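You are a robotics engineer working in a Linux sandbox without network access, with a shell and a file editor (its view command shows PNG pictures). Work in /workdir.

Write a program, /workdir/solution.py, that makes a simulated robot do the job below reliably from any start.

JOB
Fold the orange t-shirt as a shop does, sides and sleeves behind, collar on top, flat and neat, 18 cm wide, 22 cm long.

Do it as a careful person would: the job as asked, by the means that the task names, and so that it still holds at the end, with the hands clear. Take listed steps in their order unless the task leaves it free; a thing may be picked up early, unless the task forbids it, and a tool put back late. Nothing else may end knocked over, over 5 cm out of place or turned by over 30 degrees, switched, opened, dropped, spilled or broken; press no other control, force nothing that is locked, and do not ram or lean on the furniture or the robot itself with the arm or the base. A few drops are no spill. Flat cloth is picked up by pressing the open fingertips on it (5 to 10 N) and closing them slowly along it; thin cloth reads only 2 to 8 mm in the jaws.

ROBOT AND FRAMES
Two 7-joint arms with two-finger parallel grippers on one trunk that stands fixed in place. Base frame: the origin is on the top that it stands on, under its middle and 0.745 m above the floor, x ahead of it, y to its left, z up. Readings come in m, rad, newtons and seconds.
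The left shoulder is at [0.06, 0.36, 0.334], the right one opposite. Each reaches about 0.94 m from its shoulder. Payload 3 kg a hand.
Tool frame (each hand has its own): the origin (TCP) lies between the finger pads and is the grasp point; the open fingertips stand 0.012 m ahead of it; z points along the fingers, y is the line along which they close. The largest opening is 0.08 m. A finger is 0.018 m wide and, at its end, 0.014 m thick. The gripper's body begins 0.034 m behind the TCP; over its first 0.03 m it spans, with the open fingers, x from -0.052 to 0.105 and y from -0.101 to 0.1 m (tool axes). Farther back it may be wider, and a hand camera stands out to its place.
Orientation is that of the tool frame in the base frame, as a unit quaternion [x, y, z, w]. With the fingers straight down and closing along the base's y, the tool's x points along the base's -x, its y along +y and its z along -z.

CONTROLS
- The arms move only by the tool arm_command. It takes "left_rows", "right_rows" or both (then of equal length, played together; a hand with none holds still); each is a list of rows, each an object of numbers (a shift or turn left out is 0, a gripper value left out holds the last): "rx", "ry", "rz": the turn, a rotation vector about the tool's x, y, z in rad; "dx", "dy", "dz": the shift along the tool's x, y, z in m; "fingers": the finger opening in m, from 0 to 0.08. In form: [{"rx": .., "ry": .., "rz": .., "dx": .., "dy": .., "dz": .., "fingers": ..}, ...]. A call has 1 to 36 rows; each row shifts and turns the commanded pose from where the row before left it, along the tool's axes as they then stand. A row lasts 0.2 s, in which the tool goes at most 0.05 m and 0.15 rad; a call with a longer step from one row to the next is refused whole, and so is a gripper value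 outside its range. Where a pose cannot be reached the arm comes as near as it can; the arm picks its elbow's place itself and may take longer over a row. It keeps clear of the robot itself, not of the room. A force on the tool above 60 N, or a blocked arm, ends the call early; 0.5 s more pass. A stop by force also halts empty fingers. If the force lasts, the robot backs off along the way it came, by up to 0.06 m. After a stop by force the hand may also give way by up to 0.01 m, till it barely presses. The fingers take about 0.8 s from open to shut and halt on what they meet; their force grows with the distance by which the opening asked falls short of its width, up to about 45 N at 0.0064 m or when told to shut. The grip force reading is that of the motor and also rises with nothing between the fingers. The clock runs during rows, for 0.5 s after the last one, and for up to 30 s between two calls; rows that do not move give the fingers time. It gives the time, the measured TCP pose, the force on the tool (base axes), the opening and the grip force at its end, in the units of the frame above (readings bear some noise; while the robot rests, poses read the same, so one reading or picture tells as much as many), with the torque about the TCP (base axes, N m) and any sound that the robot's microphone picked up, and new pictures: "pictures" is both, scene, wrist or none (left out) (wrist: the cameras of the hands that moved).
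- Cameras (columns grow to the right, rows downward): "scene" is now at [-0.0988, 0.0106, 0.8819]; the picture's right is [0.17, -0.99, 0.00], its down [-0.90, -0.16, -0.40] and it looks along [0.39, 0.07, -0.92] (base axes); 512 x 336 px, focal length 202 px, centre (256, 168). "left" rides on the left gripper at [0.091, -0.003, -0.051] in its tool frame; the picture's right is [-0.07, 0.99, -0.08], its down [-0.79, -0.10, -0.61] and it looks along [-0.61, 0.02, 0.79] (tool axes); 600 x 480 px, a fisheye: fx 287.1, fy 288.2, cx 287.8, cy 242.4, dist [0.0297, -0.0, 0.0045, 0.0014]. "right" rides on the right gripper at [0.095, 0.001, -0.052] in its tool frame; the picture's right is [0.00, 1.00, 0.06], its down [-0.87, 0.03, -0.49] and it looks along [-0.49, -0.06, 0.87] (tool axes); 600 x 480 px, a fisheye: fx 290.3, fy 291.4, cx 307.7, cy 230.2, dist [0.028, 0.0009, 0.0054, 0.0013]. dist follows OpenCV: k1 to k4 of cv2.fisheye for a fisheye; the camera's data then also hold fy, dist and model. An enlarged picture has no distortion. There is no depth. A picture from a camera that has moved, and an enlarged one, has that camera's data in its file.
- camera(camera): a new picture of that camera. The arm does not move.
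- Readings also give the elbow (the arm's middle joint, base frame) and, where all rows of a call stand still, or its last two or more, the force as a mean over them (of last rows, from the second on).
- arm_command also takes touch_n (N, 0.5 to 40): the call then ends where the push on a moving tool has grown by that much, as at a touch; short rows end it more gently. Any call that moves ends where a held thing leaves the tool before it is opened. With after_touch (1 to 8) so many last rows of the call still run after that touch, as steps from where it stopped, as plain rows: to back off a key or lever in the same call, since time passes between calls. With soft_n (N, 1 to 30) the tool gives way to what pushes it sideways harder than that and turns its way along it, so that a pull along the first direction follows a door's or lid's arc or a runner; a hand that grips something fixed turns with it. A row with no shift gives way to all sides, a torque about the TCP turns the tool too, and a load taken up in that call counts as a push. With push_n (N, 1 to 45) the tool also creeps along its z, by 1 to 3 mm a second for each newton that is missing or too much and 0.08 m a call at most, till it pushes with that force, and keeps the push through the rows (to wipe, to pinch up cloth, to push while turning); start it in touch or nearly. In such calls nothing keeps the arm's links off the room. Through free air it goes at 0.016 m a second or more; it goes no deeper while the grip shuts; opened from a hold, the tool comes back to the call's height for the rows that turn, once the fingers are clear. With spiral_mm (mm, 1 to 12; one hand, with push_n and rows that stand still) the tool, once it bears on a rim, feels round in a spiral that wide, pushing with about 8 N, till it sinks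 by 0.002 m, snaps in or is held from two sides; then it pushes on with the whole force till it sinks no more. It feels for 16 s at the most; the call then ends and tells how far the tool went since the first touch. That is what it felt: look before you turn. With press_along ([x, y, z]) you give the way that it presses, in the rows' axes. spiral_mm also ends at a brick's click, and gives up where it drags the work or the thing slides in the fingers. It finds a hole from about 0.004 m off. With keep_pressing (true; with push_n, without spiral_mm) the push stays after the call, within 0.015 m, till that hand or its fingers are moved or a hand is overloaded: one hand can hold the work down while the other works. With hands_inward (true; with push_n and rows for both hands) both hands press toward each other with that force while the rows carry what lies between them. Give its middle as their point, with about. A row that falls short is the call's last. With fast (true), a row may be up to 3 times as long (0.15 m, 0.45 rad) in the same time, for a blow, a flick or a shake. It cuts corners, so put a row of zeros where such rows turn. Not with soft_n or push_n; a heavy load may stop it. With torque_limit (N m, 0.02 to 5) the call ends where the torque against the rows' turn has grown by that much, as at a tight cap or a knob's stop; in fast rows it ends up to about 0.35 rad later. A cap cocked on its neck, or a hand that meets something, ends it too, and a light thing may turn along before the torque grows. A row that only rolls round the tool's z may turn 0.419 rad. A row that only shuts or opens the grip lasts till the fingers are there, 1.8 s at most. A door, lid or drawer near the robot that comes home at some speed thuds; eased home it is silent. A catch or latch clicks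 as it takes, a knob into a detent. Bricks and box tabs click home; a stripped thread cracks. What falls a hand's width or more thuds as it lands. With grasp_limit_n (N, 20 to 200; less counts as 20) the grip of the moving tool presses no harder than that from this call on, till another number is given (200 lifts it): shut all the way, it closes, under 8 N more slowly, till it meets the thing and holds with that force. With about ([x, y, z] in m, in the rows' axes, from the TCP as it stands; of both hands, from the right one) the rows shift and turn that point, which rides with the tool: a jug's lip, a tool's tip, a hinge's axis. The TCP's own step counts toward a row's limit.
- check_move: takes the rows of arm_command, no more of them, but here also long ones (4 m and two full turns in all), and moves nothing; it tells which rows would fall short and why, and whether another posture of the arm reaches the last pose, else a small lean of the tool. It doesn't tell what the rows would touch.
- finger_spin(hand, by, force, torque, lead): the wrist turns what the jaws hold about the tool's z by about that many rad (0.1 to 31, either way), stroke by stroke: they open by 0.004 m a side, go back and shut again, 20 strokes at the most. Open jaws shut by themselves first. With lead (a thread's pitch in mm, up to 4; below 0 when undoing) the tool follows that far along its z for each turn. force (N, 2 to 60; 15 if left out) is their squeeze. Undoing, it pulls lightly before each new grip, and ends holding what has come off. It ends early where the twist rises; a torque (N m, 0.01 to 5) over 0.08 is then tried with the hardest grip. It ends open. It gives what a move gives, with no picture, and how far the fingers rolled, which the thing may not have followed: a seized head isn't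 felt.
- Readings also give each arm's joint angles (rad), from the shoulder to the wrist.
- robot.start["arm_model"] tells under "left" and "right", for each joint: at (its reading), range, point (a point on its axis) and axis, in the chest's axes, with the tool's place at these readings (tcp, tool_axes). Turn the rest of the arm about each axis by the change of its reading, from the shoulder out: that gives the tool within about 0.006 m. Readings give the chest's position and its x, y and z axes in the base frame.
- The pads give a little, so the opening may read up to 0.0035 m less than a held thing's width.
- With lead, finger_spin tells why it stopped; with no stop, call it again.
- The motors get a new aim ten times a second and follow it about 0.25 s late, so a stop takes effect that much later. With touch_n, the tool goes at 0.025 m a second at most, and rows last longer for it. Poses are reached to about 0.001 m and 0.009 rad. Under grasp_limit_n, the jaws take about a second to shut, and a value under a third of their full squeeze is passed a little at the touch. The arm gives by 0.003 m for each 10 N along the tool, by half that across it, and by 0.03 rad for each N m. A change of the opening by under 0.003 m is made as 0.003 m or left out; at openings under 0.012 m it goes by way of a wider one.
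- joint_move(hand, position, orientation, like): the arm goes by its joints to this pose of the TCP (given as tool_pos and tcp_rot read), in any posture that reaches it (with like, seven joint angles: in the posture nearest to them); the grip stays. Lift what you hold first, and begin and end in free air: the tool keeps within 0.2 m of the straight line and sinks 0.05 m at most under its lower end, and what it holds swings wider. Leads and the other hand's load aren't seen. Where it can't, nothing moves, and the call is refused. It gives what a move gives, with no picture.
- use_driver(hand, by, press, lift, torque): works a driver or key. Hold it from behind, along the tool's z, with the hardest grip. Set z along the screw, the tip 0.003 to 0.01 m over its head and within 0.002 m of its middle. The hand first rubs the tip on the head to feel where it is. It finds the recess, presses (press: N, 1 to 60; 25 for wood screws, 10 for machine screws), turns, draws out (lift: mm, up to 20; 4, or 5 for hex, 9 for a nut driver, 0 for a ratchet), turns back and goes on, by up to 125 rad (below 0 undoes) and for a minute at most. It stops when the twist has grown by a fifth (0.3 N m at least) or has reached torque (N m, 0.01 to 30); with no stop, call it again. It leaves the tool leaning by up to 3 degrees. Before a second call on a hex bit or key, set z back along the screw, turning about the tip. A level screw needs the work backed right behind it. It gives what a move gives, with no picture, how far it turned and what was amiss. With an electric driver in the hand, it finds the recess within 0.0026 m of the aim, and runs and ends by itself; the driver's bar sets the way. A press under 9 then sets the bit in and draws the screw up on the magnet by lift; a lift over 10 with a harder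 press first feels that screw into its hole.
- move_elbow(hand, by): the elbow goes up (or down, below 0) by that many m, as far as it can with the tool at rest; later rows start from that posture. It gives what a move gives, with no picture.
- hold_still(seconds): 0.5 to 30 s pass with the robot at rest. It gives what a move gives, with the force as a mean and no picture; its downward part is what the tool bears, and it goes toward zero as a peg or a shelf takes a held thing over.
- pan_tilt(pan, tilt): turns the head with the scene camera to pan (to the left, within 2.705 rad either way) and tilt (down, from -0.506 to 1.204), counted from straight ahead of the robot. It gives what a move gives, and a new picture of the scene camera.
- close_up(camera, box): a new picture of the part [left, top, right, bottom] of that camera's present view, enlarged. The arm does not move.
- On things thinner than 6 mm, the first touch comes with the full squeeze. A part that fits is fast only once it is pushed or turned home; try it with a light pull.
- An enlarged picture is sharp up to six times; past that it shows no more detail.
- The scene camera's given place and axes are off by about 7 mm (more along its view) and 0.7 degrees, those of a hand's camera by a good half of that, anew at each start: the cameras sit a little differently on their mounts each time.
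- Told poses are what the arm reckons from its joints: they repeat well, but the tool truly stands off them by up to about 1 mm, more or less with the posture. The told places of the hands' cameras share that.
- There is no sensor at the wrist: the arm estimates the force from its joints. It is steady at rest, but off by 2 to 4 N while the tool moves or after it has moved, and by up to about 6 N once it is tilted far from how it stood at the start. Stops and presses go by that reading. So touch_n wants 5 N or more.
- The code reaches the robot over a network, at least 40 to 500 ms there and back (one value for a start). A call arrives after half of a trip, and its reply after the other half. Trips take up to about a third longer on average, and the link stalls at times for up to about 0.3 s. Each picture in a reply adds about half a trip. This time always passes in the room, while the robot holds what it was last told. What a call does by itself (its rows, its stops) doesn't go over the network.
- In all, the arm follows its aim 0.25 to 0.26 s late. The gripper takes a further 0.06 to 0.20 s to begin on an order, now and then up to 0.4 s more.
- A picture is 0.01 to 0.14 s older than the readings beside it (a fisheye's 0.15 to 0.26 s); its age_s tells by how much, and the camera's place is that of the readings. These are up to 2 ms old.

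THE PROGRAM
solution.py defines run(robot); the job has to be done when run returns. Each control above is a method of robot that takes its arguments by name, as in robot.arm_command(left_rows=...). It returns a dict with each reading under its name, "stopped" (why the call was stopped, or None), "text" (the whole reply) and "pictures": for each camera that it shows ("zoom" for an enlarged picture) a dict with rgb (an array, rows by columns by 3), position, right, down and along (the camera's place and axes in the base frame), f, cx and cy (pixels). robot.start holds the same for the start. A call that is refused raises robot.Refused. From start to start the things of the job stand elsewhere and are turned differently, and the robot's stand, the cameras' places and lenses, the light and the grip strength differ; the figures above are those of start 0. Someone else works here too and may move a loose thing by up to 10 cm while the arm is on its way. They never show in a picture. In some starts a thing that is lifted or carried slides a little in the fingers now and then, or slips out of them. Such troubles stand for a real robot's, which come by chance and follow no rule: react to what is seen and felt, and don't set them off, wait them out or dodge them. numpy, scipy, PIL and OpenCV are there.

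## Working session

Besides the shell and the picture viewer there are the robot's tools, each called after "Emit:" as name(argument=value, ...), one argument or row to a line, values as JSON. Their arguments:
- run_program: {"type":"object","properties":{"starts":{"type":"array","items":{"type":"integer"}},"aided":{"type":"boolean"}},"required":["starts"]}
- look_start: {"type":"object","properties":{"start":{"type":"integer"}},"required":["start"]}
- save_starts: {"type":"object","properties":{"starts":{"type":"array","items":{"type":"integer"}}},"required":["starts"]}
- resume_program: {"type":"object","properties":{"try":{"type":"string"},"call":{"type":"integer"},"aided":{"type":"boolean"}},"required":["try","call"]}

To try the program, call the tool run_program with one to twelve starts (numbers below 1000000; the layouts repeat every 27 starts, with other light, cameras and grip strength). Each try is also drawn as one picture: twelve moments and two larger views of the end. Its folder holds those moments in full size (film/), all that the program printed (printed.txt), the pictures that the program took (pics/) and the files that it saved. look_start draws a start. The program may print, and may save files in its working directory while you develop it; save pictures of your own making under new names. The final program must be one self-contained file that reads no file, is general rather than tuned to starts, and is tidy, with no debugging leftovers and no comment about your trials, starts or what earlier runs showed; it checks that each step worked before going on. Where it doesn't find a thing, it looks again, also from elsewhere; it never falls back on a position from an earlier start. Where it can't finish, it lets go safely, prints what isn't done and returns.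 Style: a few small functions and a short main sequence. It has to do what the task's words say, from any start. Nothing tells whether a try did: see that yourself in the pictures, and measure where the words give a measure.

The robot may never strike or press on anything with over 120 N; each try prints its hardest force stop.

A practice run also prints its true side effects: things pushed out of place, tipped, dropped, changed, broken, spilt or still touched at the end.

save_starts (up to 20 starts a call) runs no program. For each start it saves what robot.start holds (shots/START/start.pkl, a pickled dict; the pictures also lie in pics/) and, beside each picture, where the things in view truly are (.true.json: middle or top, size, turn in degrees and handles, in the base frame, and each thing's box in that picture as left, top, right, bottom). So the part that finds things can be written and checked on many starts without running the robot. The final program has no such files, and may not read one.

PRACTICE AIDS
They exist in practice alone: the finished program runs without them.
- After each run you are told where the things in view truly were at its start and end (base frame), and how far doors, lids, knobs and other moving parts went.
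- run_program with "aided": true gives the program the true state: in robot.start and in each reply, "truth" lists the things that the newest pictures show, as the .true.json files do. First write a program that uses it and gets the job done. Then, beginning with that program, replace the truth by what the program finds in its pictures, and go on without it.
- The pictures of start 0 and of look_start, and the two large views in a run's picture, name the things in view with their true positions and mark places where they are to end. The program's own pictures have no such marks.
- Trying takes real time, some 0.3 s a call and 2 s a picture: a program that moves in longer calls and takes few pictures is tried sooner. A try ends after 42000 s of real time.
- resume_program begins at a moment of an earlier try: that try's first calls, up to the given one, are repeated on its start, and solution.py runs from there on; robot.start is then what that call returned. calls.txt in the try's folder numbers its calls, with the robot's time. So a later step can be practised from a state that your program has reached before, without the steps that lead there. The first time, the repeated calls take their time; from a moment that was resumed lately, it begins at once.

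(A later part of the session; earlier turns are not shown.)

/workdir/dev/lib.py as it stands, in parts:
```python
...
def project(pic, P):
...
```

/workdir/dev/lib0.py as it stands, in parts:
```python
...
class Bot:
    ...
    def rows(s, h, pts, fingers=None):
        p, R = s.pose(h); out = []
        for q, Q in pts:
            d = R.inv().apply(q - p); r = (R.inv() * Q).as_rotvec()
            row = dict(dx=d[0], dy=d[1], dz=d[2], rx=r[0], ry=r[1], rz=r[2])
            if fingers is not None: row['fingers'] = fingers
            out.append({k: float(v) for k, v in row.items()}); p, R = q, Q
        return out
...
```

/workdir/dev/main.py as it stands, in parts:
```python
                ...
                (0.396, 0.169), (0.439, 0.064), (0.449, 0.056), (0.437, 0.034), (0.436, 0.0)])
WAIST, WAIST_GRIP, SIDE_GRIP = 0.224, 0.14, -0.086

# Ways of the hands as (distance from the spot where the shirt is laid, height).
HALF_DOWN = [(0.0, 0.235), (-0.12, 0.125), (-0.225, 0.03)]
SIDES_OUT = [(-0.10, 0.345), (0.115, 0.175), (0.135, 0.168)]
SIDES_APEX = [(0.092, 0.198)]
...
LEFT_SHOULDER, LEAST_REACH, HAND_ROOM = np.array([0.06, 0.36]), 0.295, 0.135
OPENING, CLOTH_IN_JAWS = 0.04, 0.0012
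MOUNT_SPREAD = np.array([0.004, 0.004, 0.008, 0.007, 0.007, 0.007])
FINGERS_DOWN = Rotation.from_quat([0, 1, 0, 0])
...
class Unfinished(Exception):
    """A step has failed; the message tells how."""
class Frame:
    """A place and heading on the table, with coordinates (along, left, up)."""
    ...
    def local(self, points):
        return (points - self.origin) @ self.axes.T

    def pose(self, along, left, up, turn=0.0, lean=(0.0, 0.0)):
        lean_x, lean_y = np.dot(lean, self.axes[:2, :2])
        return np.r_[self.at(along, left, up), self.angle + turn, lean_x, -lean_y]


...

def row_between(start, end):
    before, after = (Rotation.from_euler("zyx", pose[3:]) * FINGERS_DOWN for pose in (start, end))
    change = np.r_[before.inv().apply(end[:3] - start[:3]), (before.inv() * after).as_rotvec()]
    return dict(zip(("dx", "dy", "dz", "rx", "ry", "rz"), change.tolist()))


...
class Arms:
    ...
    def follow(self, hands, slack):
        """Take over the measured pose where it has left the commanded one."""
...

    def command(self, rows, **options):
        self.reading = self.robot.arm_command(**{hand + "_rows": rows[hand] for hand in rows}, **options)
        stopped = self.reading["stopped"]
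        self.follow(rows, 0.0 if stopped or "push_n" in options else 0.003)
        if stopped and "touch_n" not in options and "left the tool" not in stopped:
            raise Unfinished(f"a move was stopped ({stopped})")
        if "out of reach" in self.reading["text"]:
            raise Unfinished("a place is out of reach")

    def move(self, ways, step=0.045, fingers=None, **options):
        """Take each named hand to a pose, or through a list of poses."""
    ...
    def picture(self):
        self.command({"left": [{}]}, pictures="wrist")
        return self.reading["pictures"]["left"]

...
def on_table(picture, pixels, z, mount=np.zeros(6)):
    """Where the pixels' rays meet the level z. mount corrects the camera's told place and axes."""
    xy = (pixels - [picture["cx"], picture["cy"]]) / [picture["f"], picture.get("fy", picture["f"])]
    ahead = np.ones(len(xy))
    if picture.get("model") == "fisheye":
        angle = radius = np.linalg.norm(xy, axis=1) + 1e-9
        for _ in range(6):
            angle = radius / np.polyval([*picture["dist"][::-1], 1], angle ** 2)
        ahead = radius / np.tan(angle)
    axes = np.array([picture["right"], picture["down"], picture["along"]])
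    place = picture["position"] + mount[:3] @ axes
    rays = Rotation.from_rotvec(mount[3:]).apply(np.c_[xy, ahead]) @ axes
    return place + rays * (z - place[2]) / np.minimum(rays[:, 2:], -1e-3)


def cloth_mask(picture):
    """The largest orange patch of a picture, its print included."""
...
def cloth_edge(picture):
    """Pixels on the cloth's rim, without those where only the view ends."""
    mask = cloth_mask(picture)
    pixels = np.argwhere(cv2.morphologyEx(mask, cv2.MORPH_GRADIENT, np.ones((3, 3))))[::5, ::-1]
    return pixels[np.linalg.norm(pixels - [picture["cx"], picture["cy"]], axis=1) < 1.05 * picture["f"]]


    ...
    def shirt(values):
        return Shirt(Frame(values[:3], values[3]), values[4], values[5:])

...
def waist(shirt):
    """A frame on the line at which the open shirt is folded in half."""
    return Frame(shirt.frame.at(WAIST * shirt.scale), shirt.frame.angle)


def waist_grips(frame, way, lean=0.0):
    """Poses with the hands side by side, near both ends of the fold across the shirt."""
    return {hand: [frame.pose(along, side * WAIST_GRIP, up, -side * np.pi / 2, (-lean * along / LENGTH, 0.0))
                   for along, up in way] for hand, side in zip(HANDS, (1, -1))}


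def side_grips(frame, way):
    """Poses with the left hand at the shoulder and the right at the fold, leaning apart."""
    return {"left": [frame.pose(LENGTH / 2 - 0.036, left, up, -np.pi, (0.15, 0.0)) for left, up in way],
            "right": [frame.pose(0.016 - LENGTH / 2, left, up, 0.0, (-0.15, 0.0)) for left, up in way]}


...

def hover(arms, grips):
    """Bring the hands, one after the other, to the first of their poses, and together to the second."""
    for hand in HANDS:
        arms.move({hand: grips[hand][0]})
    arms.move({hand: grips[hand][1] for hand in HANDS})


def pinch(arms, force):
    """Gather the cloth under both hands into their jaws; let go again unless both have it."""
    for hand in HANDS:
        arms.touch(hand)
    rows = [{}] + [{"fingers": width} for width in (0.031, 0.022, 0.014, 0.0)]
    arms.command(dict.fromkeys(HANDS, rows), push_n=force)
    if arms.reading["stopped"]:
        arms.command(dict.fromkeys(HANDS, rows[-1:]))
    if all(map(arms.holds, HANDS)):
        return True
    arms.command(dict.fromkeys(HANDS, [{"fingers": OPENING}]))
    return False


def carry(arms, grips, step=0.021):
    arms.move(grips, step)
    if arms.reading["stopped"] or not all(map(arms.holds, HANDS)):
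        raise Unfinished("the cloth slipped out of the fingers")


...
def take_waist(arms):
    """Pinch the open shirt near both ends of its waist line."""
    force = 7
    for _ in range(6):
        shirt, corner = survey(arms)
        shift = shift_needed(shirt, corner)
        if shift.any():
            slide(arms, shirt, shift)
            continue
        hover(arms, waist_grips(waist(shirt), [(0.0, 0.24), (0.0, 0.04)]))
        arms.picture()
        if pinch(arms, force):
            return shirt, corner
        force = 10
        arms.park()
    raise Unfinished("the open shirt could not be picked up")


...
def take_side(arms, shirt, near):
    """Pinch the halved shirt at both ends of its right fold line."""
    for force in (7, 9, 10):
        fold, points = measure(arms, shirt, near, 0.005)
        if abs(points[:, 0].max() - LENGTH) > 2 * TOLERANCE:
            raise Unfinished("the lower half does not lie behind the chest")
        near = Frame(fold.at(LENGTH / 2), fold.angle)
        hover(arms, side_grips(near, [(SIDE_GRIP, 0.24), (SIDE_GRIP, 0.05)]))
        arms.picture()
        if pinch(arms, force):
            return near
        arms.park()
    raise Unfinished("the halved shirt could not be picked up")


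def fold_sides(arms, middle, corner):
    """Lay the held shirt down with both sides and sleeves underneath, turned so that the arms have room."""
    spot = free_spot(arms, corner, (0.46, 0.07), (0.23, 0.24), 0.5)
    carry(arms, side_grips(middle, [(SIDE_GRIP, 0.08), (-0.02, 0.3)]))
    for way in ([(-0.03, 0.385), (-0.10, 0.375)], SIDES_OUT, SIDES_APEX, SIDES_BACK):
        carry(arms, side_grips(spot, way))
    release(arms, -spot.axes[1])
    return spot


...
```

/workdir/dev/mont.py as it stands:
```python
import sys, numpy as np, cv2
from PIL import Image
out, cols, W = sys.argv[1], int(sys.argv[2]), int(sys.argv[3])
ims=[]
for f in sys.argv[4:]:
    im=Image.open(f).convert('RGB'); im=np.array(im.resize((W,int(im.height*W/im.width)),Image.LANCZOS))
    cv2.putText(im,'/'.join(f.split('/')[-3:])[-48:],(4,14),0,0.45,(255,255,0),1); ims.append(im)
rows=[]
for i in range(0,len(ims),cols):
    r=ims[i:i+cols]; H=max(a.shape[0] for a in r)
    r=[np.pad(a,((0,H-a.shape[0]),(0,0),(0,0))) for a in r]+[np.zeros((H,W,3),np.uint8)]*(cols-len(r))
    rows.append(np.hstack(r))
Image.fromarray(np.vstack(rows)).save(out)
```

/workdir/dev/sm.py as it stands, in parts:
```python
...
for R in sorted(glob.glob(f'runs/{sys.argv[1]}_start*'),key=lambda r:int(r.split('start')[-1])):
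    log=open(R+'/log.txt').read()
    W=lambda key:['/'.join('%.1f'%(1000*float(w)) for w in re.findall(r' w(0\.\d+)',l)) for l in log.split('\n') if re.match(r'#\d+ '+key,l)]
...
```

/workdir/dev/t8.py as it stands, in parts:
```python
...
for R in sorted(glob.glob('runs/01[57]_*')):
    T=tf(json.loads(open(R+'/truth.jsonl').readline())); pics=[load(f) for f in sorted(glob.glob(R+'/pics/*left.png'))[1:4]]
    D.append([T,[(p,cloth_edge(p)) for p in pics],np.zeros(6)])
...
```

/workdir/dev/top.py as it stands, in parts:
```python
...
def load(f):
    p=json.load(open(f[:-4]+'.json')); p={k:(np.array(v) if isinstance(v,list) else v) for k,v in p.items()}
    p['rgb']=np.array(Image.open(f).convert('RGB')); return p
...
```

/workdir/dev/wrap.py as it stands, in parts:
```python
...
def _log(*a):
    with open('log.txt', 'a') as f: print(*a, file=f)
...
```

View /workdir/dev/m.png

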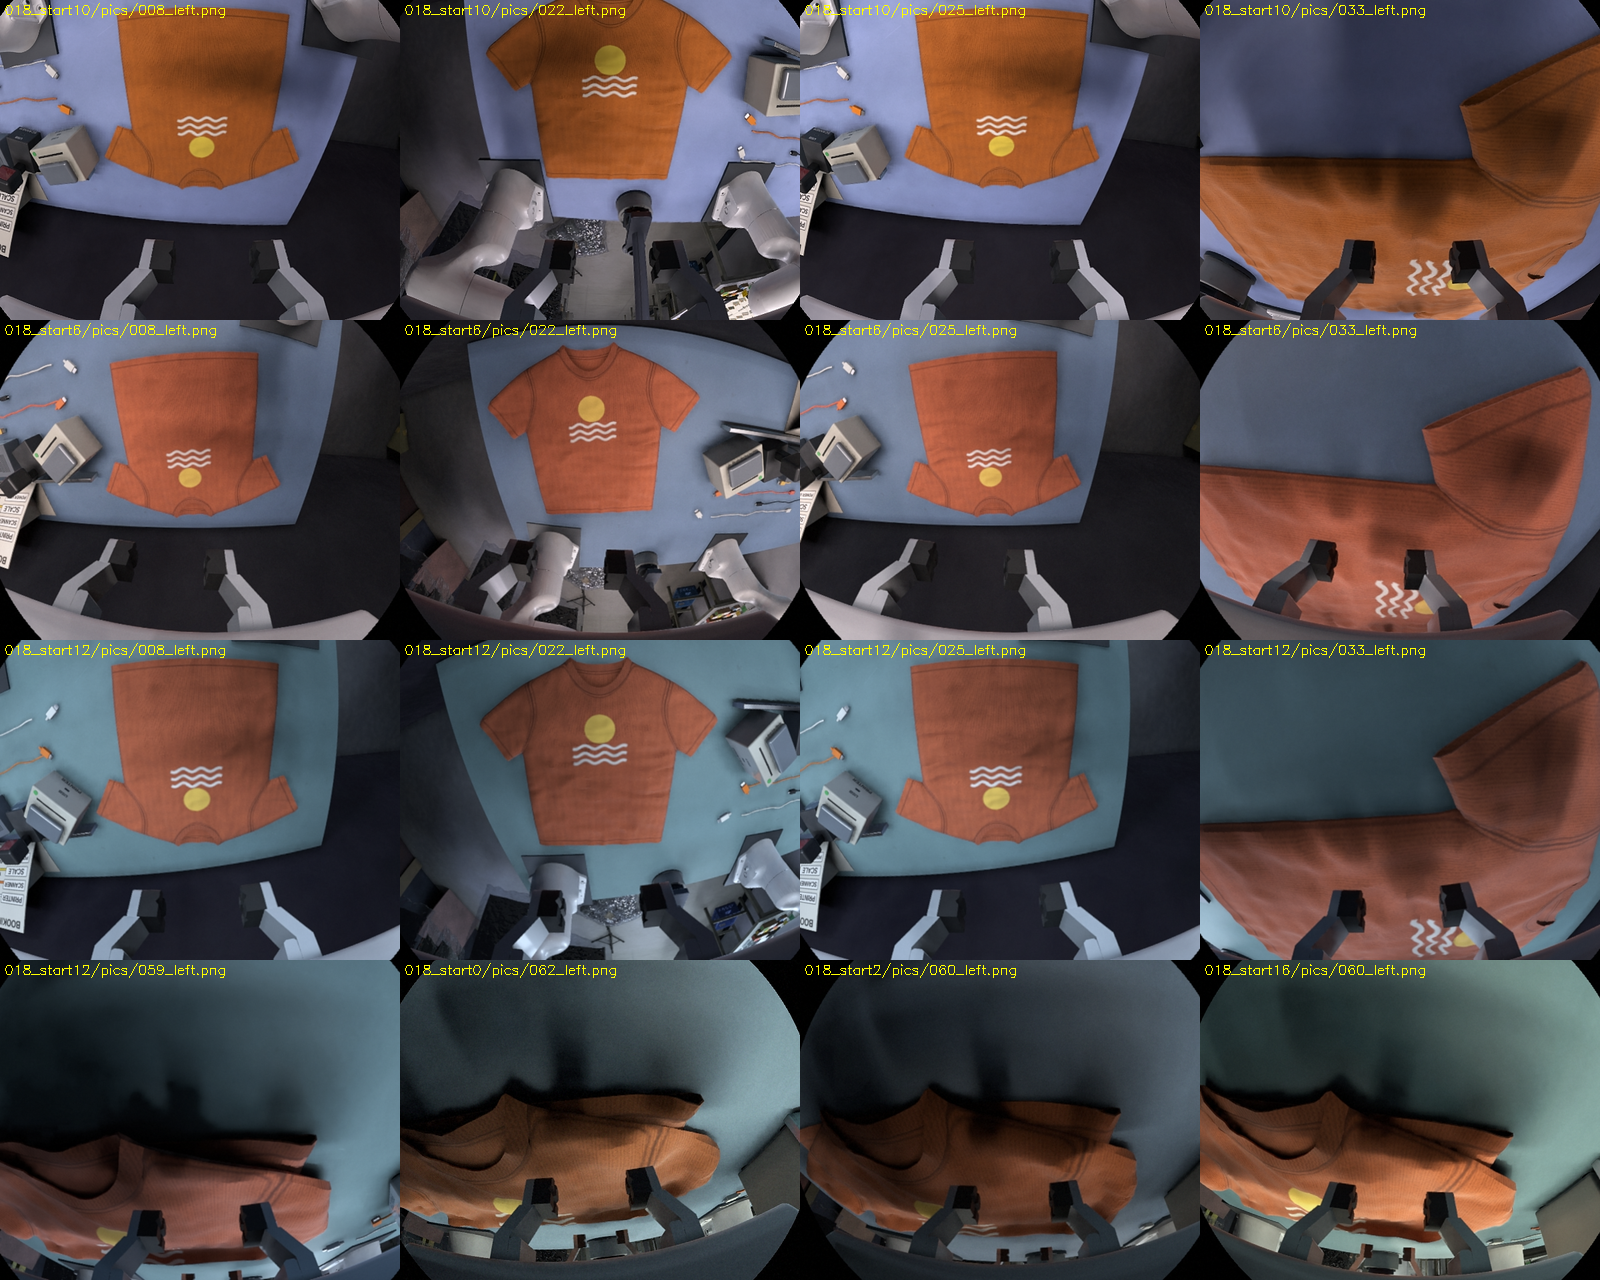

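```bash
cd /workdir; cat > dev/rect.py <<'EOF'
import sys,glob,re,pickle,os; sys.path.insert(0,'/workdir/dev')
from top import *
from main import *
def rect(R):
    log=open(R+'/log.txt').read()
    if 'check' not in log: return None
    o,a,s,m=pickle.load(open(R+'/shirt.pkl','rb')); pic=load(sorted(glob.glob(R+'/pics/*left.png'))[-1])
    ang=np.radians(float(re.findall(r'SPOT.*ang (\S+)',log)[-1])); z=o[2]+0.018
    pts=on_table(pic,cloth_edge(pic),z,m); c,wh,t=cv2.minAreaRect(pts[:,:2].astype(np.float32))
    F=Frame([*c,z],ang+(np.radians(t)-ang+np.pi/4)%(np.pi/2)-np.pi/4); L,W,_=np.ptp(F.local(pts),axis=0)
    axes=np.array([pic['right'],pic['down'],pic['along']]); p=dict(pic); p['position']=pic['position']+m[:3]@axes
    p['right'],p['down'],p['along']=Rotation.from_rotvec(m[3:]).apply(np.eye(3))@axes
    res=0.0008; A,B=np.meshgrid(np.arange(0.14,-0.14,-res),np.arange(0.12,-0.12,-res),indexing='ij')
    P=F.origin+np.c_[A.ravel(),B.ravel(),0*A.ravel()]@F.axes; uv=project(p,P).reshape(*A.shape,2).astype(np.float32)
    im=cv2.remap(pic['rgb'],uv[...,0],uv[...,1],cv2.INTER_CUBIC); fill=cv2.remap(cloth_mask(pic),uv[...,0],uv[...,1],0).sum()*res**2/L/W
    cv2.rectangle(im,(int(0.03/res),int(0.03/res)),(int(0.21/res),int(0.25/res)),(0,255,0),1)
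    cv2.putText(im,'%s %.1fx%.1f f%.2f %+.0f'%(R.split('start')[-1],100*W,100*L,fill,np.degrees(F.angle-ang)),(3,14),0,0.5,(255,255,0),1)
    return im
ims=[i for i in (rect(R) for r in sys.argv[1:] for R in sorted(glob.glob(f'runs/{r}_start*'),key=lambda r:int(r.split('start')[-1]))) if i is not None]
n=min(len(ims),6) if len(ims)>8 else 4; ims+=[0*ims[0]]*(-len(ims)%n)
Image.fromarray(np.vstack([np.hstack(ims[i:i+n]) for i in range(0,len(ims),n)])).save('dev/m1.png')
EOF
python dev/rect.py 018
```

```text
(no output)
```

View /workdir/dev/m1.png

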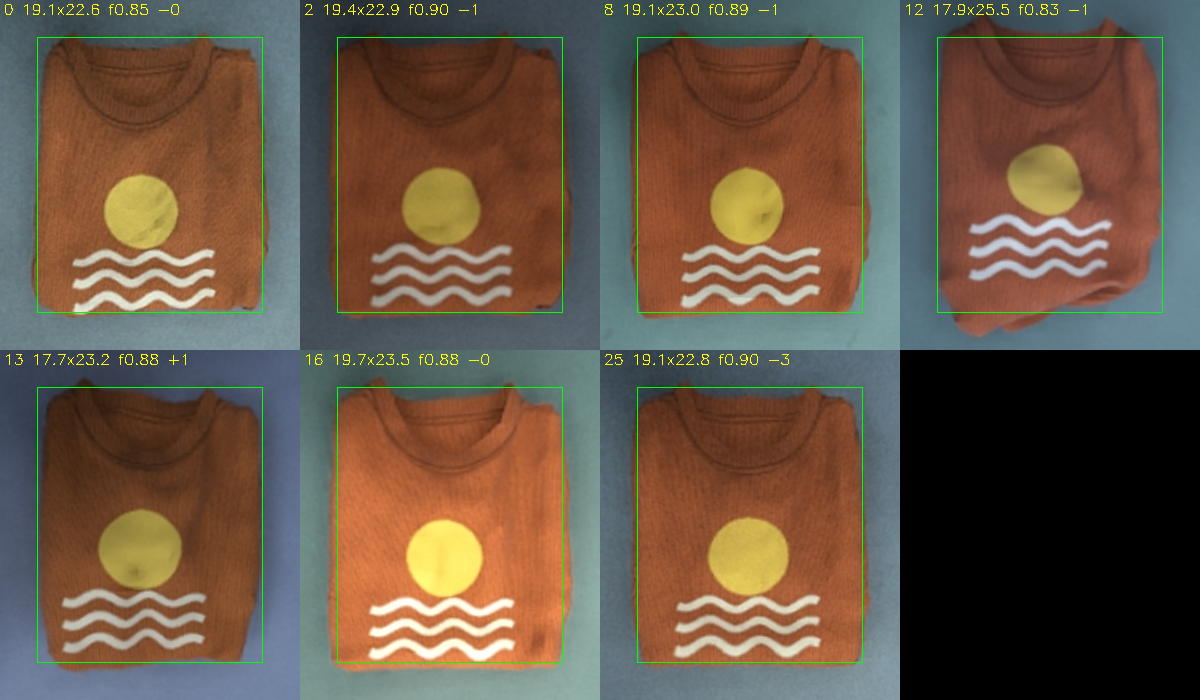

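```bash
cd /workdir; python - <<'EOF'
s=open('dev/main.py').read()
def rep(a,b):
    global s
    assert s.count(a)==1,(a,s.count(a)); s=s.replace(a,b)
rep('''    def command(self, rows, **options):
        self.reading = self.robot.arm_command(**{hand + "_rows": rows[hand] for hand in rows}, **options)
''','''    def swing(self, hand, pose, posture):
        """Take a hand to a pose by its joints, in the arm posture nearest to the given one."""
        self.reading = self.robot.joint_move(hand=hand, position=pose[:3].tolist(),
                                             orientation=attitude(pose).as_quat().tolist(), like=posture)
        self.pose[hand] = pose
        self.follow([hand], 0.003)
        if self.reading["stopped"]:
            raise Unfinished(f"a move was stopped ({self.reading['stopped']})")

    def command(self, rows, **options):
        self.reading = self.robot.arm_command(**{hand + "_rows": rows[hand] for hand in rows}, **options)
''')
rep('''def row_between(start, end):
    before, after = (Rotation.from_euler("zyx", pose[3:]) * FINGERS_DOWN for pose in (start, end))
''','''def attitude(pose):
    return Rotation.from_euler("zyx", pose[3:]) * FINGERS_DOWN


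def row_between(start, end):
    before, after = attitude(start), attitude(end)
''')
rep('WAIST, WAIST_GRIP, SIDE_GRIP = 0.224, 0.14, -0.086','WAIST, WAIST_GRIP, SIDE_GRIP = 0.227, 0.14, -0.078')
rep('[(0.0, 0.235), (-0.12, 0.125), (-0.225, 0.03)]','[(0.0, 0.225), (-0.06, 0.203), (-0.13, 0.147), (-0.235, 0.03)]')
rep('OPENING, CLOTH_IN_JAWS = 0.04, 0.0012','ELBOW_OUT = [-0.7, 0.8, 1.45, 2.1, -0.75, 1.25, -2.05]\nOPENING, WIDE_OPENING, CLOTH_IN_JAWS = 0.04, 0.06, 0.0012')
rep(s[s.index('def hover'):s.index('def pinch')],'')
rep('''def pinch(arms, force):''','''def pinch(arms, opening, force):''')
rep('(0.031, 0.022, 0.014, 0.0)]','[*np.arange(0.014, opening - 0.005, 0.0085)[::-1].tolist(), 0.0]]')
rep('''        hover(arms, waist_grips(waist(shirt), [(0.0, 0.24), (0.0, 0.04)]))
        arms.picture()
        if pinch(arms, force):''','''        for hand, above in waist_grips(waist(shirt), [(0.0, 0.24)]).items():
            arms.move({hand: above})
        arms.move(waist_grips(waist(shirt), [(0.0, 0.04)]))
        arms.picture()
        if pinch(arms, OPENING, force):''')
rep('''        hover(arms, side_grips(near, [(SIDE_GRIP, 0.24), (SIDE_GRIP, 0.05)]))
        arms.picture()
        if pinch(arms, force):''','''        above = side_grips(near, [(SIDE_GRIP, 0.24)])
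        arms.swing("left", above["left"][0], ELBOW_OUT)
        arms.move({"right": above["right"]})
        arms.move(side_grips(near, [(SIDE_GRIP, 0.05)]), fingers=WIDE_OPENING)
        arms.picture()
        if pinch(arms, WIDE_OPENING, force):''')
rep('LENGTH / 2 - 0.036','LENGTH / 2 - 0.04')
rep('''    carry(arms, side_grips(middle, [(SIDE_GRIP, 0.08), (-0.02, 0.3)]))
''','''    carry(arms, side_grips(middle, [(SIDE_GRIP, 0.08)]))
    arms.picture()
    carry(arms, side_grips(middle, [(-0.02, 0.3)]))
''')
open('dev/main.py','w').write(s)
EOF
cat > dev/v2.py <<'EOF'

def _sides(w, sg=0.078, land=-0.005, dz=0.0):
    d = (0.086 - sg) + (w - 0.04) / 2; z = 0.166 - sg - w / 2 + 0.023; end = -0.08 + d
    globals().update(WIDE_OPENING=w, SIDE_GRIP=-sg, SIDES_OUT=[(-0.10, 0.345 - d), (0.115, 0.175 - d), (0.135, 0.168 - d)], SIDES_APEX=[(0.092, 0.198 - d + dz)],
                     SIDES_BACK=[(land, z), (0.4 * land + 0.6 * end, 0.46 * z + 0.02), (end, 0.037)])
    _log('VARIANT', w, sg, SIDES_OUT, SIDES_APEX, SIDES_BACK)
def _variant(robot):
    s = int(_os.getcwd().split('start')[-1]) % 27
    _sides({1: 0.04, 3: 0.04, 5: 0.04, 6: 0.055, 10: 0.055, 11: 0.055, 14: 0.055, 26: 0.055}.get(s, 0.07))
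EOF
cat dev/main.py dev/wrap.py dev/v2.py > solution.py; python -c "import solution"
```

```text
(no output)
```

Emit:
run_program(
  starts=[1,3,5,6,10,11,12,14,15,17,18,26],
  aided=true,
)

```text
start 1: the program ran to its end; ended at 168 s after 66 calls; force stops 0; side effects: none; picture: runs/019_start1/film.png
truly, at the start (base frame, m): orange t-shirt middle [0.322, 0.093, -0.006], its own corners (two of the hem, then the upper outer ends) [[0.069, 0.225, -0.006], [0.115, -0.104, -0.006], [0.47, -0.141, -0.005], [0.4, 0.358, -0.005]], the middle of its top edge [0.522, 0.121, -0.006], 100% lying open; waybill printer middle [0.419, -0.282, 0.047], turned -85.0 degrees; orange plug middle [0.309, -0.259, -0.003], turned -23.0 degrees
truly, at the end (base frame, m): orange t-shirt middle [0.444, 0.06, 0.005], its own corners (two of the hem, then the upper outer ends) [[0.524, 0.12, -0.007], [0.526, 0.111, -0.006], [0.445, 0.116, 0.001], [0.489, 0.02, -0.007]], the middle of its top edge [0.543, 0.112, 0.006], 27% lying open; waybill printer middle [0.419, -0.282, 0.047], turned -85.0 degrees; orange plug middle [0.309, -0.259, -0.003], turned -23.0 degrees; desk scanner middle [0.429, -0.44, 0.075], turned -87.0 degrees; white plug middle [0.2, -0.308, -0.003], turned 56.0 degrees; black plug middle [0.233, -0.511, -0.002], turned 2.0 degrees
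The folded shirt is 17.8 cm wide and 22.7 cm long.

start 3: the program ran to its end; ended at 166 s after 69 calls; force stops 0; side effects: none; picture: runs/019_start3/film.png
truly, at the start (base frame, m): orange t-shirt middle [0.368, 0.086, -0.004], its own corners (two of the hem, then the upper outer ends) [[0.129, 0.242, -0.005], [0.144, -0.09, -0.004], [0.493, -0.161, -0.004], [0.471, 0.343, -0.004]], the middle of its top edge [0.571, 0.095, -0.005], 100% lying open; waybill printer middle [0.406, -0.273, 0.049], turned -125.0 degrees
truly, at the end (base frame, m): orange t-shirt middle [0.421, 0.052, 0.012], its own corners (two of the hem, then the upper outer ends) [[0.475, 0.001, -0.005], [0.43, 0.066, 0.017], [0.44, 0.094, 0.014], [0.453, 0.035, -0.006]], the middle of its top edge [0.547, 0.094, -0.005], 27% lying open; waybill printer middle [0.406, -0.273, 0.049], turned -125.0 degrees; desk scanner middle [0.433, -0.433, 0.076], turned -95.0 degrees; orange plug middle [0.244, -0.242, -0.001], turned 3.0 degrees; white plug middle [0.136, -0.271, -0.001], turned -53.0 degrees; black plug middle [0.225, -0.482, 0.0], turned -5.0 degrees
The folded shirt is 20.5 cm wide and 23.7 cm long.
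The shirt is not folded as asked: it does not have the size asked for.

start 5: the program ran to its end; ended at 144 s after 53 calls; force stops 0; side effects: none; picture: runs/019_start5/film.png
truly, at the start (base frame, m): orange t-shirt middle [0.427, 0.151, -0.006], its own corners (two of the hem, then the upper outer ends) [[0.219, 0.346, -0.007], [0.175, 0.016, -0.006], [0.507, -0.114, -0.006], [0.574, 0.386, -0.006]], the middle of its top edge [0.628, 0.124, -0.007], 100% lying open; waybill printer middle [0.405, -0.22, 0.047], turned -120.0 degrees
truly, at the end (base frame, m): orange t-shirt middle [0.45, 0.099, 0.006], its own corners (two of the hem, then the upper outer ends) [[0.534, 0.154, -0.007], [0.541, 0.114, 0.004], [0.457, 0.13, 0.003], [0.484, 0.064, -0.007]], the middle of its top edge [0.546, 0.147, 0.007], 27% lying open; waybill printer middle [0.405, -0.22, 0.047], turned -120.0 degrees; desk scanner middle [0.443, -0.37, 0.075], turned -84.0 degrees; orange plug middle [0.301, -0.204, -0.003], turned 1.0 degrees; white plug middle [0.238, -0.221, -0.003], turned 24.0 degrees; black plug middle [0.257, -0.45, -0.002], turned 1.0 degrees
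The folded shirt is 18.3 cm wide and 22.2 cm long.

start 6: the program ran to its end; ended at 175 s after 66 calls; force stops 0; side effects: none; picture: runs/019_start6/film.png
truly, at the start (base frame, m): orange t-shirt middle [0.463, 0.179, -0.002], its own corners (two of the hem, then the upper outer ends) [[0.21, 0.311, -0.003], [0.258, -0.019, -0.002], [0.613, -0.054, -0.002], [0.54, 0.445, -0.002]], the middle of its top edge [0.664, 0.209, -0.003], 100% lying open; waybill printer middle [0.462, -0.135, 0.051], turned -52.0 degrees; orange plug middle [0.348, -0.169, 0.001], turned 35.0 degrees; desk scanner middle [0.497, -0.283, 0.079], turned -63.0 degrees
truly, at the end (base frame, m): orange t-shirt middle [0.44, 0.189, 0.009], its own corners (two of the hem, then the upper outer ends) [[0.521, 0.24, -0.003], [0.522, 0.244, 0.009], [0.439, 0.227, 0.005], [0.482, 0.155, -0.004]], the middle of its top edge [0.532, 0.251, 0.015], 26% lying open; desk scanner middle [0.497, -0.283, 0.079], turned -63.0 degrees; waybill printer middle [0.462, -0.135, 0.051], turned -52.0 degrees; orange plug middle [0.348, -0.169, 0.001], turned 35.0 degrees; black plug middle [0.317, -0.392, 0.002], turned 6.0 degrees; white plug middle [0.256, -0.128, 0.001], turned -40.0 degrees; booking computer middle [0.51, -0.492, 0.028], turned -84.0 degrees
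The folded shirt is 17.5 cm wide and 22.0 cm long.

start 10: the program ran to its end; ended at 174 s after 66 calls; force stops 0; side effects: none; picture: runs/019_start10/film.png
truly, at the start (base frame, m): orange t-shirt middle [0.332, 0.058, -0.005], its own corners (two of the hem, then the upper outer ends) [[0.101, 0.226, -0.006], [0.099, -0.106, -0.005], [0.444, -0.195, -0.005], [0.448, 0.31, -0.005]], the middle of its top edge [0.534, 0.057, -0.006], 100% lying open; waybill printer middle [0.401, -0.293, 0.048], turned -81.0 degrees
truly, at the end (base frame, m): orange t-shirt middle [0.447, 0.055, 0.005], its own corners (two of the hem, then the upper outer ends) [[0.539, 0.088, -0.006], [0.557, 0.086, -0.004], [0.436, 0.111, 0.002], [0.489, 0.013, -0.007]], the middle of its top edge [0.55, 0.093, 0.007], 27% lying open; waybill printer middle [0.401, -0.293, 0.048], turned -81.0 degrees; desk scanner middle [0.392, -0.451, 0.075], turned -107.0 degrees; orange plug middle [0.292, -0.279, -0.002], turned -29.0 degrees; white plug middle [0.193, -0.29, -0.002], turned -52.0 degrees
The folded shirt is 17.9 cm wide and 21.9 cm long.

start 11: the program ran to its end; ended at 142 s after 53 calls; force stops 0; side effects: none; picture: runs/019_start11/film.png
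truly, at the start (base frame, m): orange t-shirt middle [0.447, 0.099, 0.0], its own corners (two of the hem, then the upper outer ends) [[0.202, 0.246, 0.0], [0.229, -0.086, 0.0], [0.581, -0.144, 0.001], [0.54, 0.359, 0.001]], the middle of its top edge [0.649, 0.115, 0.0], 100% lying open; waybill printer middle [0.412, -0.294, 0.053], turned -94.0 degrees; orange plug middle [0.312, -0.243, 0.003], turned 26.0 degrees; desk scanner middle [0.382, -0.431, 0.081], turned -96.0 degrees
truly, at the end (base frame, m): orange t-shirt middle [0.455, 0.059, 0.01], its own corners (two of the hem, then the upper outer ends) [[0.551, 0.091, -0.001], [0.577, 0.083, 0.004], [0.447, 0.11, 0.007], [0.495, 0.018, -0.001]], the middle of its top edge [0.554, 0.094, 0.015], 26% lying open; waybill printer middle [0.412, -0.294, 0.053], turned -94.0 degrees; desk scanner middle [0.382, -0.431, 0.081], turned -96.0 degrees; orange plug middle [0.312, -0.243, 0.003], turned 26.0 degrees; white plug middle [0.124, -0.284, 0.003], turned -29.0 degrees; black plug middle [0.196, -0.488, 0.004], turned -4.0 degrees
The folded shirt is 18.0 cm wide and 22.0 cm long.

start 12: the program ran to its end; ended at 183 s after 66 calls; force stops 0; side effects: none; picture: runs/019_start12/film.png
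truly, at the start (base frame, m): orange t-shirt middle [0.423, 0.177, -0.002], its own corners (two of the hem, then the upper outer ends) [[0.2, 0.356, -0.003], [0.182, 0.023, -0.002], [0.523, -0.081, -0.002], [0.551, 0.423, -0.002]], the middle of its top edge [0.625, 0.166, -0.003], 100% lying open; waybill printer middle [0.467, -0.172, 0.051], turned -136.0 degrees; desk scanner middle [0.512, -0.323, 0.078], turned -84.0 degrees
truly, at the end (base frame, m): orange t-shirt middle [0.439, 0.151, 0.007], its own corners (two of the hem, then the upper outer ends) [[0.515, 0.199, -0.003], [0.537, 0.202, -0.001], [0.428, 0.211, 0.004], [0.48, 0.122, -0.003]], the middle of its top edge [0.536, 0.206, 0.005], 28% lying open; waybill printer middle [0.467, -0.172, 0.051], turned -136.0 degrees; desk scanner middle [0.512, -0.323, 0.078], turned -84.0 degrees; orange plug middle [0.336, -0.187, 0.001], turned -46.0 degrees; black plug middle [0.316, -0.411, 0.002], turned 6.0 degrees; white plug middle [0.248, -0.139, 0.001], turned 31.0 degrees
The folded shirt is 18.4 cm wide and 21.8 cm long.

start 14: the program ran to its end; ended at 172 s after 66 calls; force stops 0; side effects: none; picture: runs/019_start14/film.png
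truly, at the start (base frame, m): orange t-shirt middle [0.363, 0.097, -0.002], its own corners (two of the hem, then the upper outer ends) [[0.117, 0.243, -0.002], [0.146, -0.089, -0.002], [0.498, -0.144, -0.001], [0.455, 0.359, -0.001]], the middle of its top edge [0.564, 0.115, -0.002], 100% lying open; waybill printer middle [0.432, -0.259, 0.052], turned -72.0 degrees
truly, at the end (base frame, m): orange t-shirt middle [0.448, 0.058, 0.01], its own corners (two of the hem, then the upper outer ends) [[0.529, 0.093, -0.002], [0.547, 0.099, 0.003], [0.455, 0.12, 0.006], [0.48, 0.016, -0.002]], the middle of its top edge [0.554, 0.103, 0.007], 27% lying open; waybill printer middle [0.432, -0.259, 0.052], turned -72.0 degrees; desk scanner middle [0.411, -0.433, 0.079], turned -99.0 degrees; orange plug middle [0.302, -0.275, 0.002], turned 48.0 degrees; white plug middle [0.227, -0.286, 0.002], turned -42.0 degrees; black plug middle [0.241, -0.488, 0.003], turned -2.0 degrees
The folded shirt is 18.3 cm wide and 22.2 cm long.

start 15: the program ran to its end; ended at 146 s after 53 calls; force stops 0; side effects: none; picture: runs/019_start15/film.png
truly, at the start (base frame, m): orange t-shirt middle [0.437, 0.115, -0.005], its own corners (two of the hem, then the upper outer ends) [[0.238, 0.319, -0.006], [0.18, -0.009, -0.005], [0.506, -0.154, -0.005], [0.594, 0.343, -0.005]], the middle of its top edge [0.637, 0.079, -0.006], 100% lying open; waybill printer middle [0.367, -0.273, 0.048], turned -104.0 degrees; desk scanner middle [0.384, -0.418, 0.076], turned -93.0 degrees
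truly, at the end (base frame, m): orange t-shirt middle [0.447, 0.059, 0.005], its own corners (two of the hem, then the upper outer ends) [[0.537, 0.113, -0.006], [0.554, 0.106, -0.005], [0.434, 0.121, 0.003], [0.487, 0.021, -0.006]], the middle of its top edge [0.546, 0.097, 0.007], 27% lying open; waybill printer middle [0.367, -0.273, 0.048], turned -104.0 degrees; desk scanner middle [0.384, -0.418, 0.076], turned -93.0 degrees; orange plug middle [0.252, -0.271, -0.002], turned -12.0 degrees; white plug middle [0.116, -0.278, -0.002], turned -4.0 degrees; black plug middle [0.205, -0.508, -0.001], turned -1.0 degrees
The folded shirt is 18.1 cm wide and 22.6 cm long.

start 17: the program ran to its end; ended at 136 s after 53 calls; force stops 0; side effects: none; picture: runs/019_start17/film.png
truly, at the start (base frame, m): orange t-shirt middle [0.394, 0.126, 0.001], its own corners (two of the hem, then the upper outer ends) [[0.132, 0.238, 0.0], [0.205, -0.087, 0.001], [0.56, -0.096, 0.001], [0.452, 0.397, 0.001]], the middle of its top edge [0.592, 0.17, 0.0], 100% lying open; waybill printer middle [0.44, -0.242, 0.054], turned -68.0 degrees; orange plug middle [0.329, -0.179, 0.004], turned -16.0 degrees; desk scanner middle [0.463, -0.394, 0.082], turned -89.0 degrees
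truly, at the end (base frame, m): orange t-shirt middle [0.454, 0.078, 0.012], its own corners (two of the hem, then the upper outer ends) [[0.543, 0.116, 0.0], [0.55, 0.118, 0.0], [0.451, 0.138, 0.008], [0.504, 0.037, 0.0]], the middle of its top edge [0.553, 0.129, 0.013], 26% lying open; waybill printer middle [0.44, -0.242, 0.054], turned -68.0 degrees; desk scanner middle [0.463, -0.394, 0.082], turned -89.0 degrees; orange plug middle [0.329, -0.179, 0.004], turned -16.0 degrees; white plug middle [0.23, -0.257, 0.004], turned -51.0 degrees; black plug middle [0.261, -0.464, 0.005], turned 1.0 degrees
The folded shirt is 18.0 cm wide and 22.9 cm long.

start 18: the program ran to its end; ended at 144 s after 53 calls; force stops 0; side effects: none; picture: runs/019_start18/film.png
truly, at the start (base frame, m): orange t-shirt middle [0.399, 0.251, -0.005], its own corners (two of the hem, then the upper outer ends) [[0.163, 0.412, -0.005], [0.171, 0.079, -0.005], [0.519, 0.001, -0.004], [0.508, 0.506, -0.004]], the middle of its top edge [0.601, 0.256, -0.005], 100% lying open; waybill printer middle [0.404, -0.159, 0.049], turned -98.0 degrees; orange plug middle [0.29, -0.091, -0.001], turned 38.0 degrees
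truly, at the end (base frame, m): orange t-shirt middle [0.445, 0.185, 0.006], its own corners (two of the hem, then the upper outer ends) [[0.525, 0.245, -0.005], [0.521, 0.242, 0.0], [0.434, 0.241, 0.002], [0.488, 0.147, -0.006]], the middle of its top edge [0.541, 0.246, 0.004], 27% lying open; waybill printer middle [0.404, -0.159, 0.049], turned -98.0 degrees; desk scanner middle [0.47, -0.315, 0.076], turned -84.0 degrees; black plug middle [0.275, -0.403, 0.0], turned 6.0 degrees; white plug middle [0.242, -0.142, -0.001], turned 3.0 degrees; orange plug middle [0.29, -0.091, -0.001], turned 38.0 degrees; booking computer middle [0.469, -0.51, 0.025], turned -81.0 degrees
The folded shirt is 18.7 cm wide and 23.3 cm long.

start 26: the program ran to its end; ended at 199 s after 66 calls; force stops 0; side effects: none; picture: runs/019_start26/film.png
truly, at the start (base frame, m): orange t-shirt middle [0.326, 0.078, -0.004], its own corners (two of the hem, then the upper outer ends) [[0.093, 0.242, -0.005], [0.096, -0.091, -0.004], [0.443, -0.174, -0.004], [0.438, 0.331, -0.004]], the middle of its top edge [0.529, 0.079, -0.005], 100% lying open; waybill printer middle [0.324, -0.264, 0.049], turned -98.0 degrees
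truly, at the end (base frame, m): orange t-shirt middle [0.395, 0.062, 0.007], its own corners (two of the hem, then the upper outer ends) [[0.48, 0.106, -0.005], [0.501, 0.092, -0.005], [0.386, 0.117, 0.003], [0.435, 0.034, -0.006]], the middle of its top edge [0.495, 0.106, 0.01], 28% lying open; waybill printer middle [0.324, -0.264, 0.049], turned -98.0 degrees; desk scanner middle [0.346, -0.408, 0.076], turned -86.0 degrees; orange plug middle [0.195, -0.201, -0.001], turned -40.0 degrees; white plug middle [0.167, -0.269, -0.001], turned -35.0 degrees; black plug middle [0.177, -0.473, 0.0], turned 0.0 degrees
The folded shirt is 19.4 cm wide and 22.6 cm long.
```

```bash
cd /workdir; python dev/sm.py 019; python dev/rect.py 019; grep -h '  !' runs/019_*/log.txt | cut -c1-150 | sed 's/[0-9.]\+/N/g' | sort | uniq -c; grep -A12 "pinch/take_side" runs/019_start3/log.txt | cut -c1-200 | sed -n '3,12p'
```

```text
start1 pinch ['4.0/4.2', '7.1/6.7'] end ['6.9/6.5'] half ['228'] said ['17.8', '22.7'] []
     W 150 L 216 top 33 ang 31 neck [107,-6,13] own [[95,10,0],[92,1,1],[25,47,8],[14,-58,0]]
start3 pinch ['3.6/4.8', '3.1/4.8'] end ['3.1/4.8'] half ['219'] said ['20.5', '23.7'] ['it does not have the size asked for.']
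     W 150 L 233 top 58 ang 29 neck [111,-14,1] own [[3,-60,1],[-5,19,23],[18,39,20],[0,-19,0]]
start5 pinch ['4.1/3.3', '6.5/7.3'] end ['6.2/7.0'] half ['218'] said ['18.3', '22.2'] []
     W 153 L 215 top 50 ang 31 neck [99,-8,15] own [[92,4,1],[78,-34,12],[14,23,11],[3,-47,1]]
start6 pinch ['2.9/2.7', '6.3/6.9'] end ['6.1/6.7'] half ['218'] said ['17.5', '22.0'] []
     W 160 L 197 top 40 ang 35 neck [107,-3,19] own [[92,-6,1],[95,-3,13],[17,30,9],[12,-54,0]]
start10 pinch ['3.4/4.2', '6.8/8.0'] end ['6.5/8.0'] half ['215'] said ['17.9', '21.9'] []
     W 167 L 209 top 40 ang 20 neck [98,-4,14] own [[86,-5,1],[102,-13,3],[-3,53,9],[13,-58,0]]
start11 pinch ['3.5/5.2', '6.7/6.4'] end ['6.6/6.1'] half ['222'] said ['18.0', '22.0'] []
     W 156 L 215 top 42 ang 22 neck [93,-3,16] own [[89,-5,0],[111,-22,5],[0,51,8],[11,-52,0]]
start12 pinch ['4.5/5.3', '7.0/7.5'] end ['6.7/7.3'] half ['217'] said ['18.4', '21.8'] []
     W 168 L 194 top 38 ang 36 neck [107,-12,9] own [[86,-5,1],[105,-16,3],[22,55,8],[12,-48,1]]
start14 pinch ['4.5/4.3', '6.6/7.5'] end ['6.0/7.3'] half ['222'] said ['18.3', '22.2'] []
     W 161 L 210 top 40 ang 24 neck [112,-6,10] own [[85,-5,1],[104,-7,6],[29,50,9],[8,-55,1]]
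start15 pinch ['4.6/5.4', '7.3/7.3'] end ['7.0/7.0'] half ['223'] said ['18.1', '22.6'] []
     W 156 L 215 top 44 ang 28 neck [93,-13,14] own [[92,6,1],[104,-9,2],[5,61,10],[5,-52,1]]
start17 pinch ['3.7/4.8', '7.1/7.1'] end ['6.8/6.8'] half ['223'] said ['18.0', '22.9'] []
     W 154 L 209 top 35 ang 31 neck [108,-10,14] own [[93,-16,1],[100,-18,1],[25,50,9],[19,-64,1]]
start18 pinch ['4.3/3.0', '6.5/6.5'] end ['6.3/6.3'] half ['230'] said ['18.7', '23.3'] []
     W 161 L 207 top 35 ang 33 neck [110,-4,10] own [[96,4,1],[91,4,6],[18,51,8],[12,-58,0]]
start26 pinch ['4.1/4.1', '6.9/7.8'] end ['6.4/7.1'] half ['218'] said ['19.4', '22.6'] []
     W 166 L 208 top 38 ang 25 neck [100,-4,16] own [[87,2,1],[100,-19,1],[6,52,9],[16,-44,0]]
#47 pinch/take_side t=117.9 real=698  l [0.526, 0.0206, 0.0108] F[-0.4, -0.3, 7.4] w0.0031 | r [0.3637, 0.0346, 0.0107] F[2.1, 1.6, 7.7] w0.0048
     own [[0.554, 0.252, -0.005], [0.536, -0.062, -0.001], [0.421, -0.067, -0.006], [0.465, 0.274, -0.006]] neck [0.554, 0.077, 0.0] top 0.021 corners [[0.561, 0.244, -0.001], [0.422, 0.304, -0.002], 
SPOT [ 0.46    0.07   -0.0053] ang 24.5
#48 carry/fold_sides t=119.7 real=733  l [0.525, 0.0199, 0.0693] F[0.1, 0.5, -0.9] w0.0031 | r [0.361, 0.0308, 0.0694] F[0.8, -0.1, -0.4] w0.0048
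     own [[0.552, 0.236, -0.005], [0.511, -0.066, -0.001], [0.419, -0.064, -0.006], [0.465, 0.26, -0.006]] neck [0.55, 0.06, 0.011] top 0.073 corners [[0.421, 0.29, -0.001], [0.357, -0.056, 0.002], [0
#49 picture/fold_sides t=120.5 real=746  l [0.5251, 0.0198, 0.0692] F[0.0, 0.5, -0.8] w0.0031 | r [0.3611, 0.0309, 0.0696] F[0.7, -0.1, -0.6] w0.0048
#50 carry/fold_sides t=124.0 real=798  l [0.5291, 0.0777, 0.2918] F[0.4, 0.0, -0.6] w0.0031 | r [0.3661, 0.0904, 0.2927] F[1.7, 1.1, -0.2] w0.0048
     own [[0.456, 0.1, -0.005], [0.43, 0.04, 0.099], [0.447, 0.043, 0.13], [0.46, 0.149, -0.006]] neck [0.549, 0.075, 0.217] top 0.296 corners [[0.453, 0.17, -0.005], [0.325, 0.132, 0.066], [0.362, 0.
#51 carry/fold_sides t=127.3 real=846  l [0.5641, 0.0075, 0.3692] F[-0.8, 0.4, -0.9] w0.0029 | r [0.4151, -0.0603, 0.3689] F[0.2, 0.3, -0.2] w0.0048
     own [[0.476, -0.024, 0.06], [0.494, -0.074, 0.173], [0.509, -0.059, 0.206], [0.482, 0.029, 0.058]] neck [0.583, 0.017, 0.295] top 0.373 corners [[0.579, 0.035, 0.348], [0.355, -0.051, 0.128], [0.
```

View /workdir/dev/m1.png

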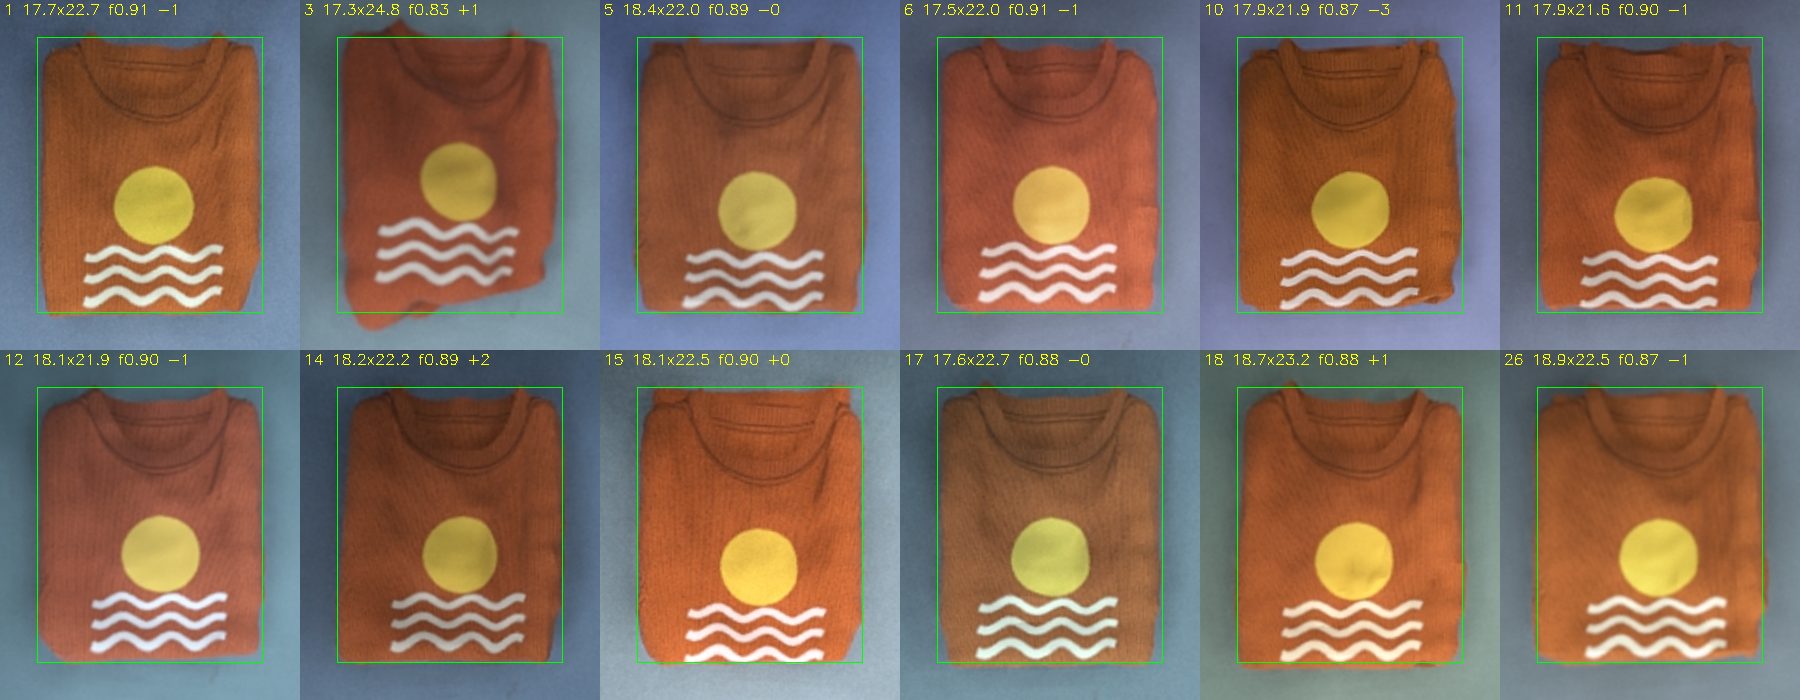

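```bash
cd /workdir; python dev/mont.py dev/m.png 4 450 runs/019_start{1,5,6,10,11,12,14,15,17,18,26}/final.png; tail -12 runs/019_start15/calls.txt | cut -c1-150; tail -14 runs/019_start15/log.txt | cut -c1-80
```

```text
42 120.7 s arm_command
43 122.6 s arm_command
44 124.9 s arm_command
45 128.2 s arm_command
46 131.5 s arm_command
47 136.2 s arm_command
48 137.2 s arm_command
49 139.0 s arm_command
50 140.8 s arm_command
51 145.5 s arm_command
52 145.7 s camera
53 146.0 s close_up
#42 release/fold_sides t=120.7 real=1199  l [0.5431, 0.0513, 0.0314] F[-1.7, -1.
     own [[0.537, 0.113, -0.006], [0.554, 0.107, -0.005], [0.434, 0.121, 0.002],
#43 release/fold_sides t=122.6 real=1223  l [0.5476, 0.0425, 0.0807] F[-2.1, -0.
     own [[0.537, 0.113, -0.006], [0.554, 0.106, -0.005], [0.434, 0.121, 0.003],
#44 to_height/park/release/fold_sides t=124.9 real=1225  l [0.5467, 0.043, 0.299
#45 park/release/fold_sides t=128.2 real=1227  l [0.5468, 0.0428, 0.2999] F[-0.9
#46 park/release/fold_sides t=131.5 real=1230  l [0.358, 0.3593, 0.359] F[0.8, -
#47 measure/check t=136.2 real=1233  l [0.4805, 0.0837, 0.3238] F[-0.8, 0.4, 0.4
#48 picture/rim/measure/check t=137.2 real=1235  l [0.4805, 0.0836, 0.3238] F[-0
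MEASURE [ 0.363  0.019 -0.006] ang 27.4 lo [-10. -94.] hi [216.  86.] rel [-106.
   LOCAL own [[198, 3, 0], [210, -11, 1], [110, 58, 9], [111, -55, 0]] neck [199
#49 to_height/park/check t=139.0 real=1236  l [0.481, 0.0841, 0.2995] F[-3.2, -0
#50 park/check t=140.8 real=1237  l [0.481, 0.084, 0.2997] F[-3.0, -0.7, 1.8] w0
#51 park/check t=145.5 real=1240  l [0.3586, 0.3597, 0.3596] F[-0.6, -1.2, -0.9]
```

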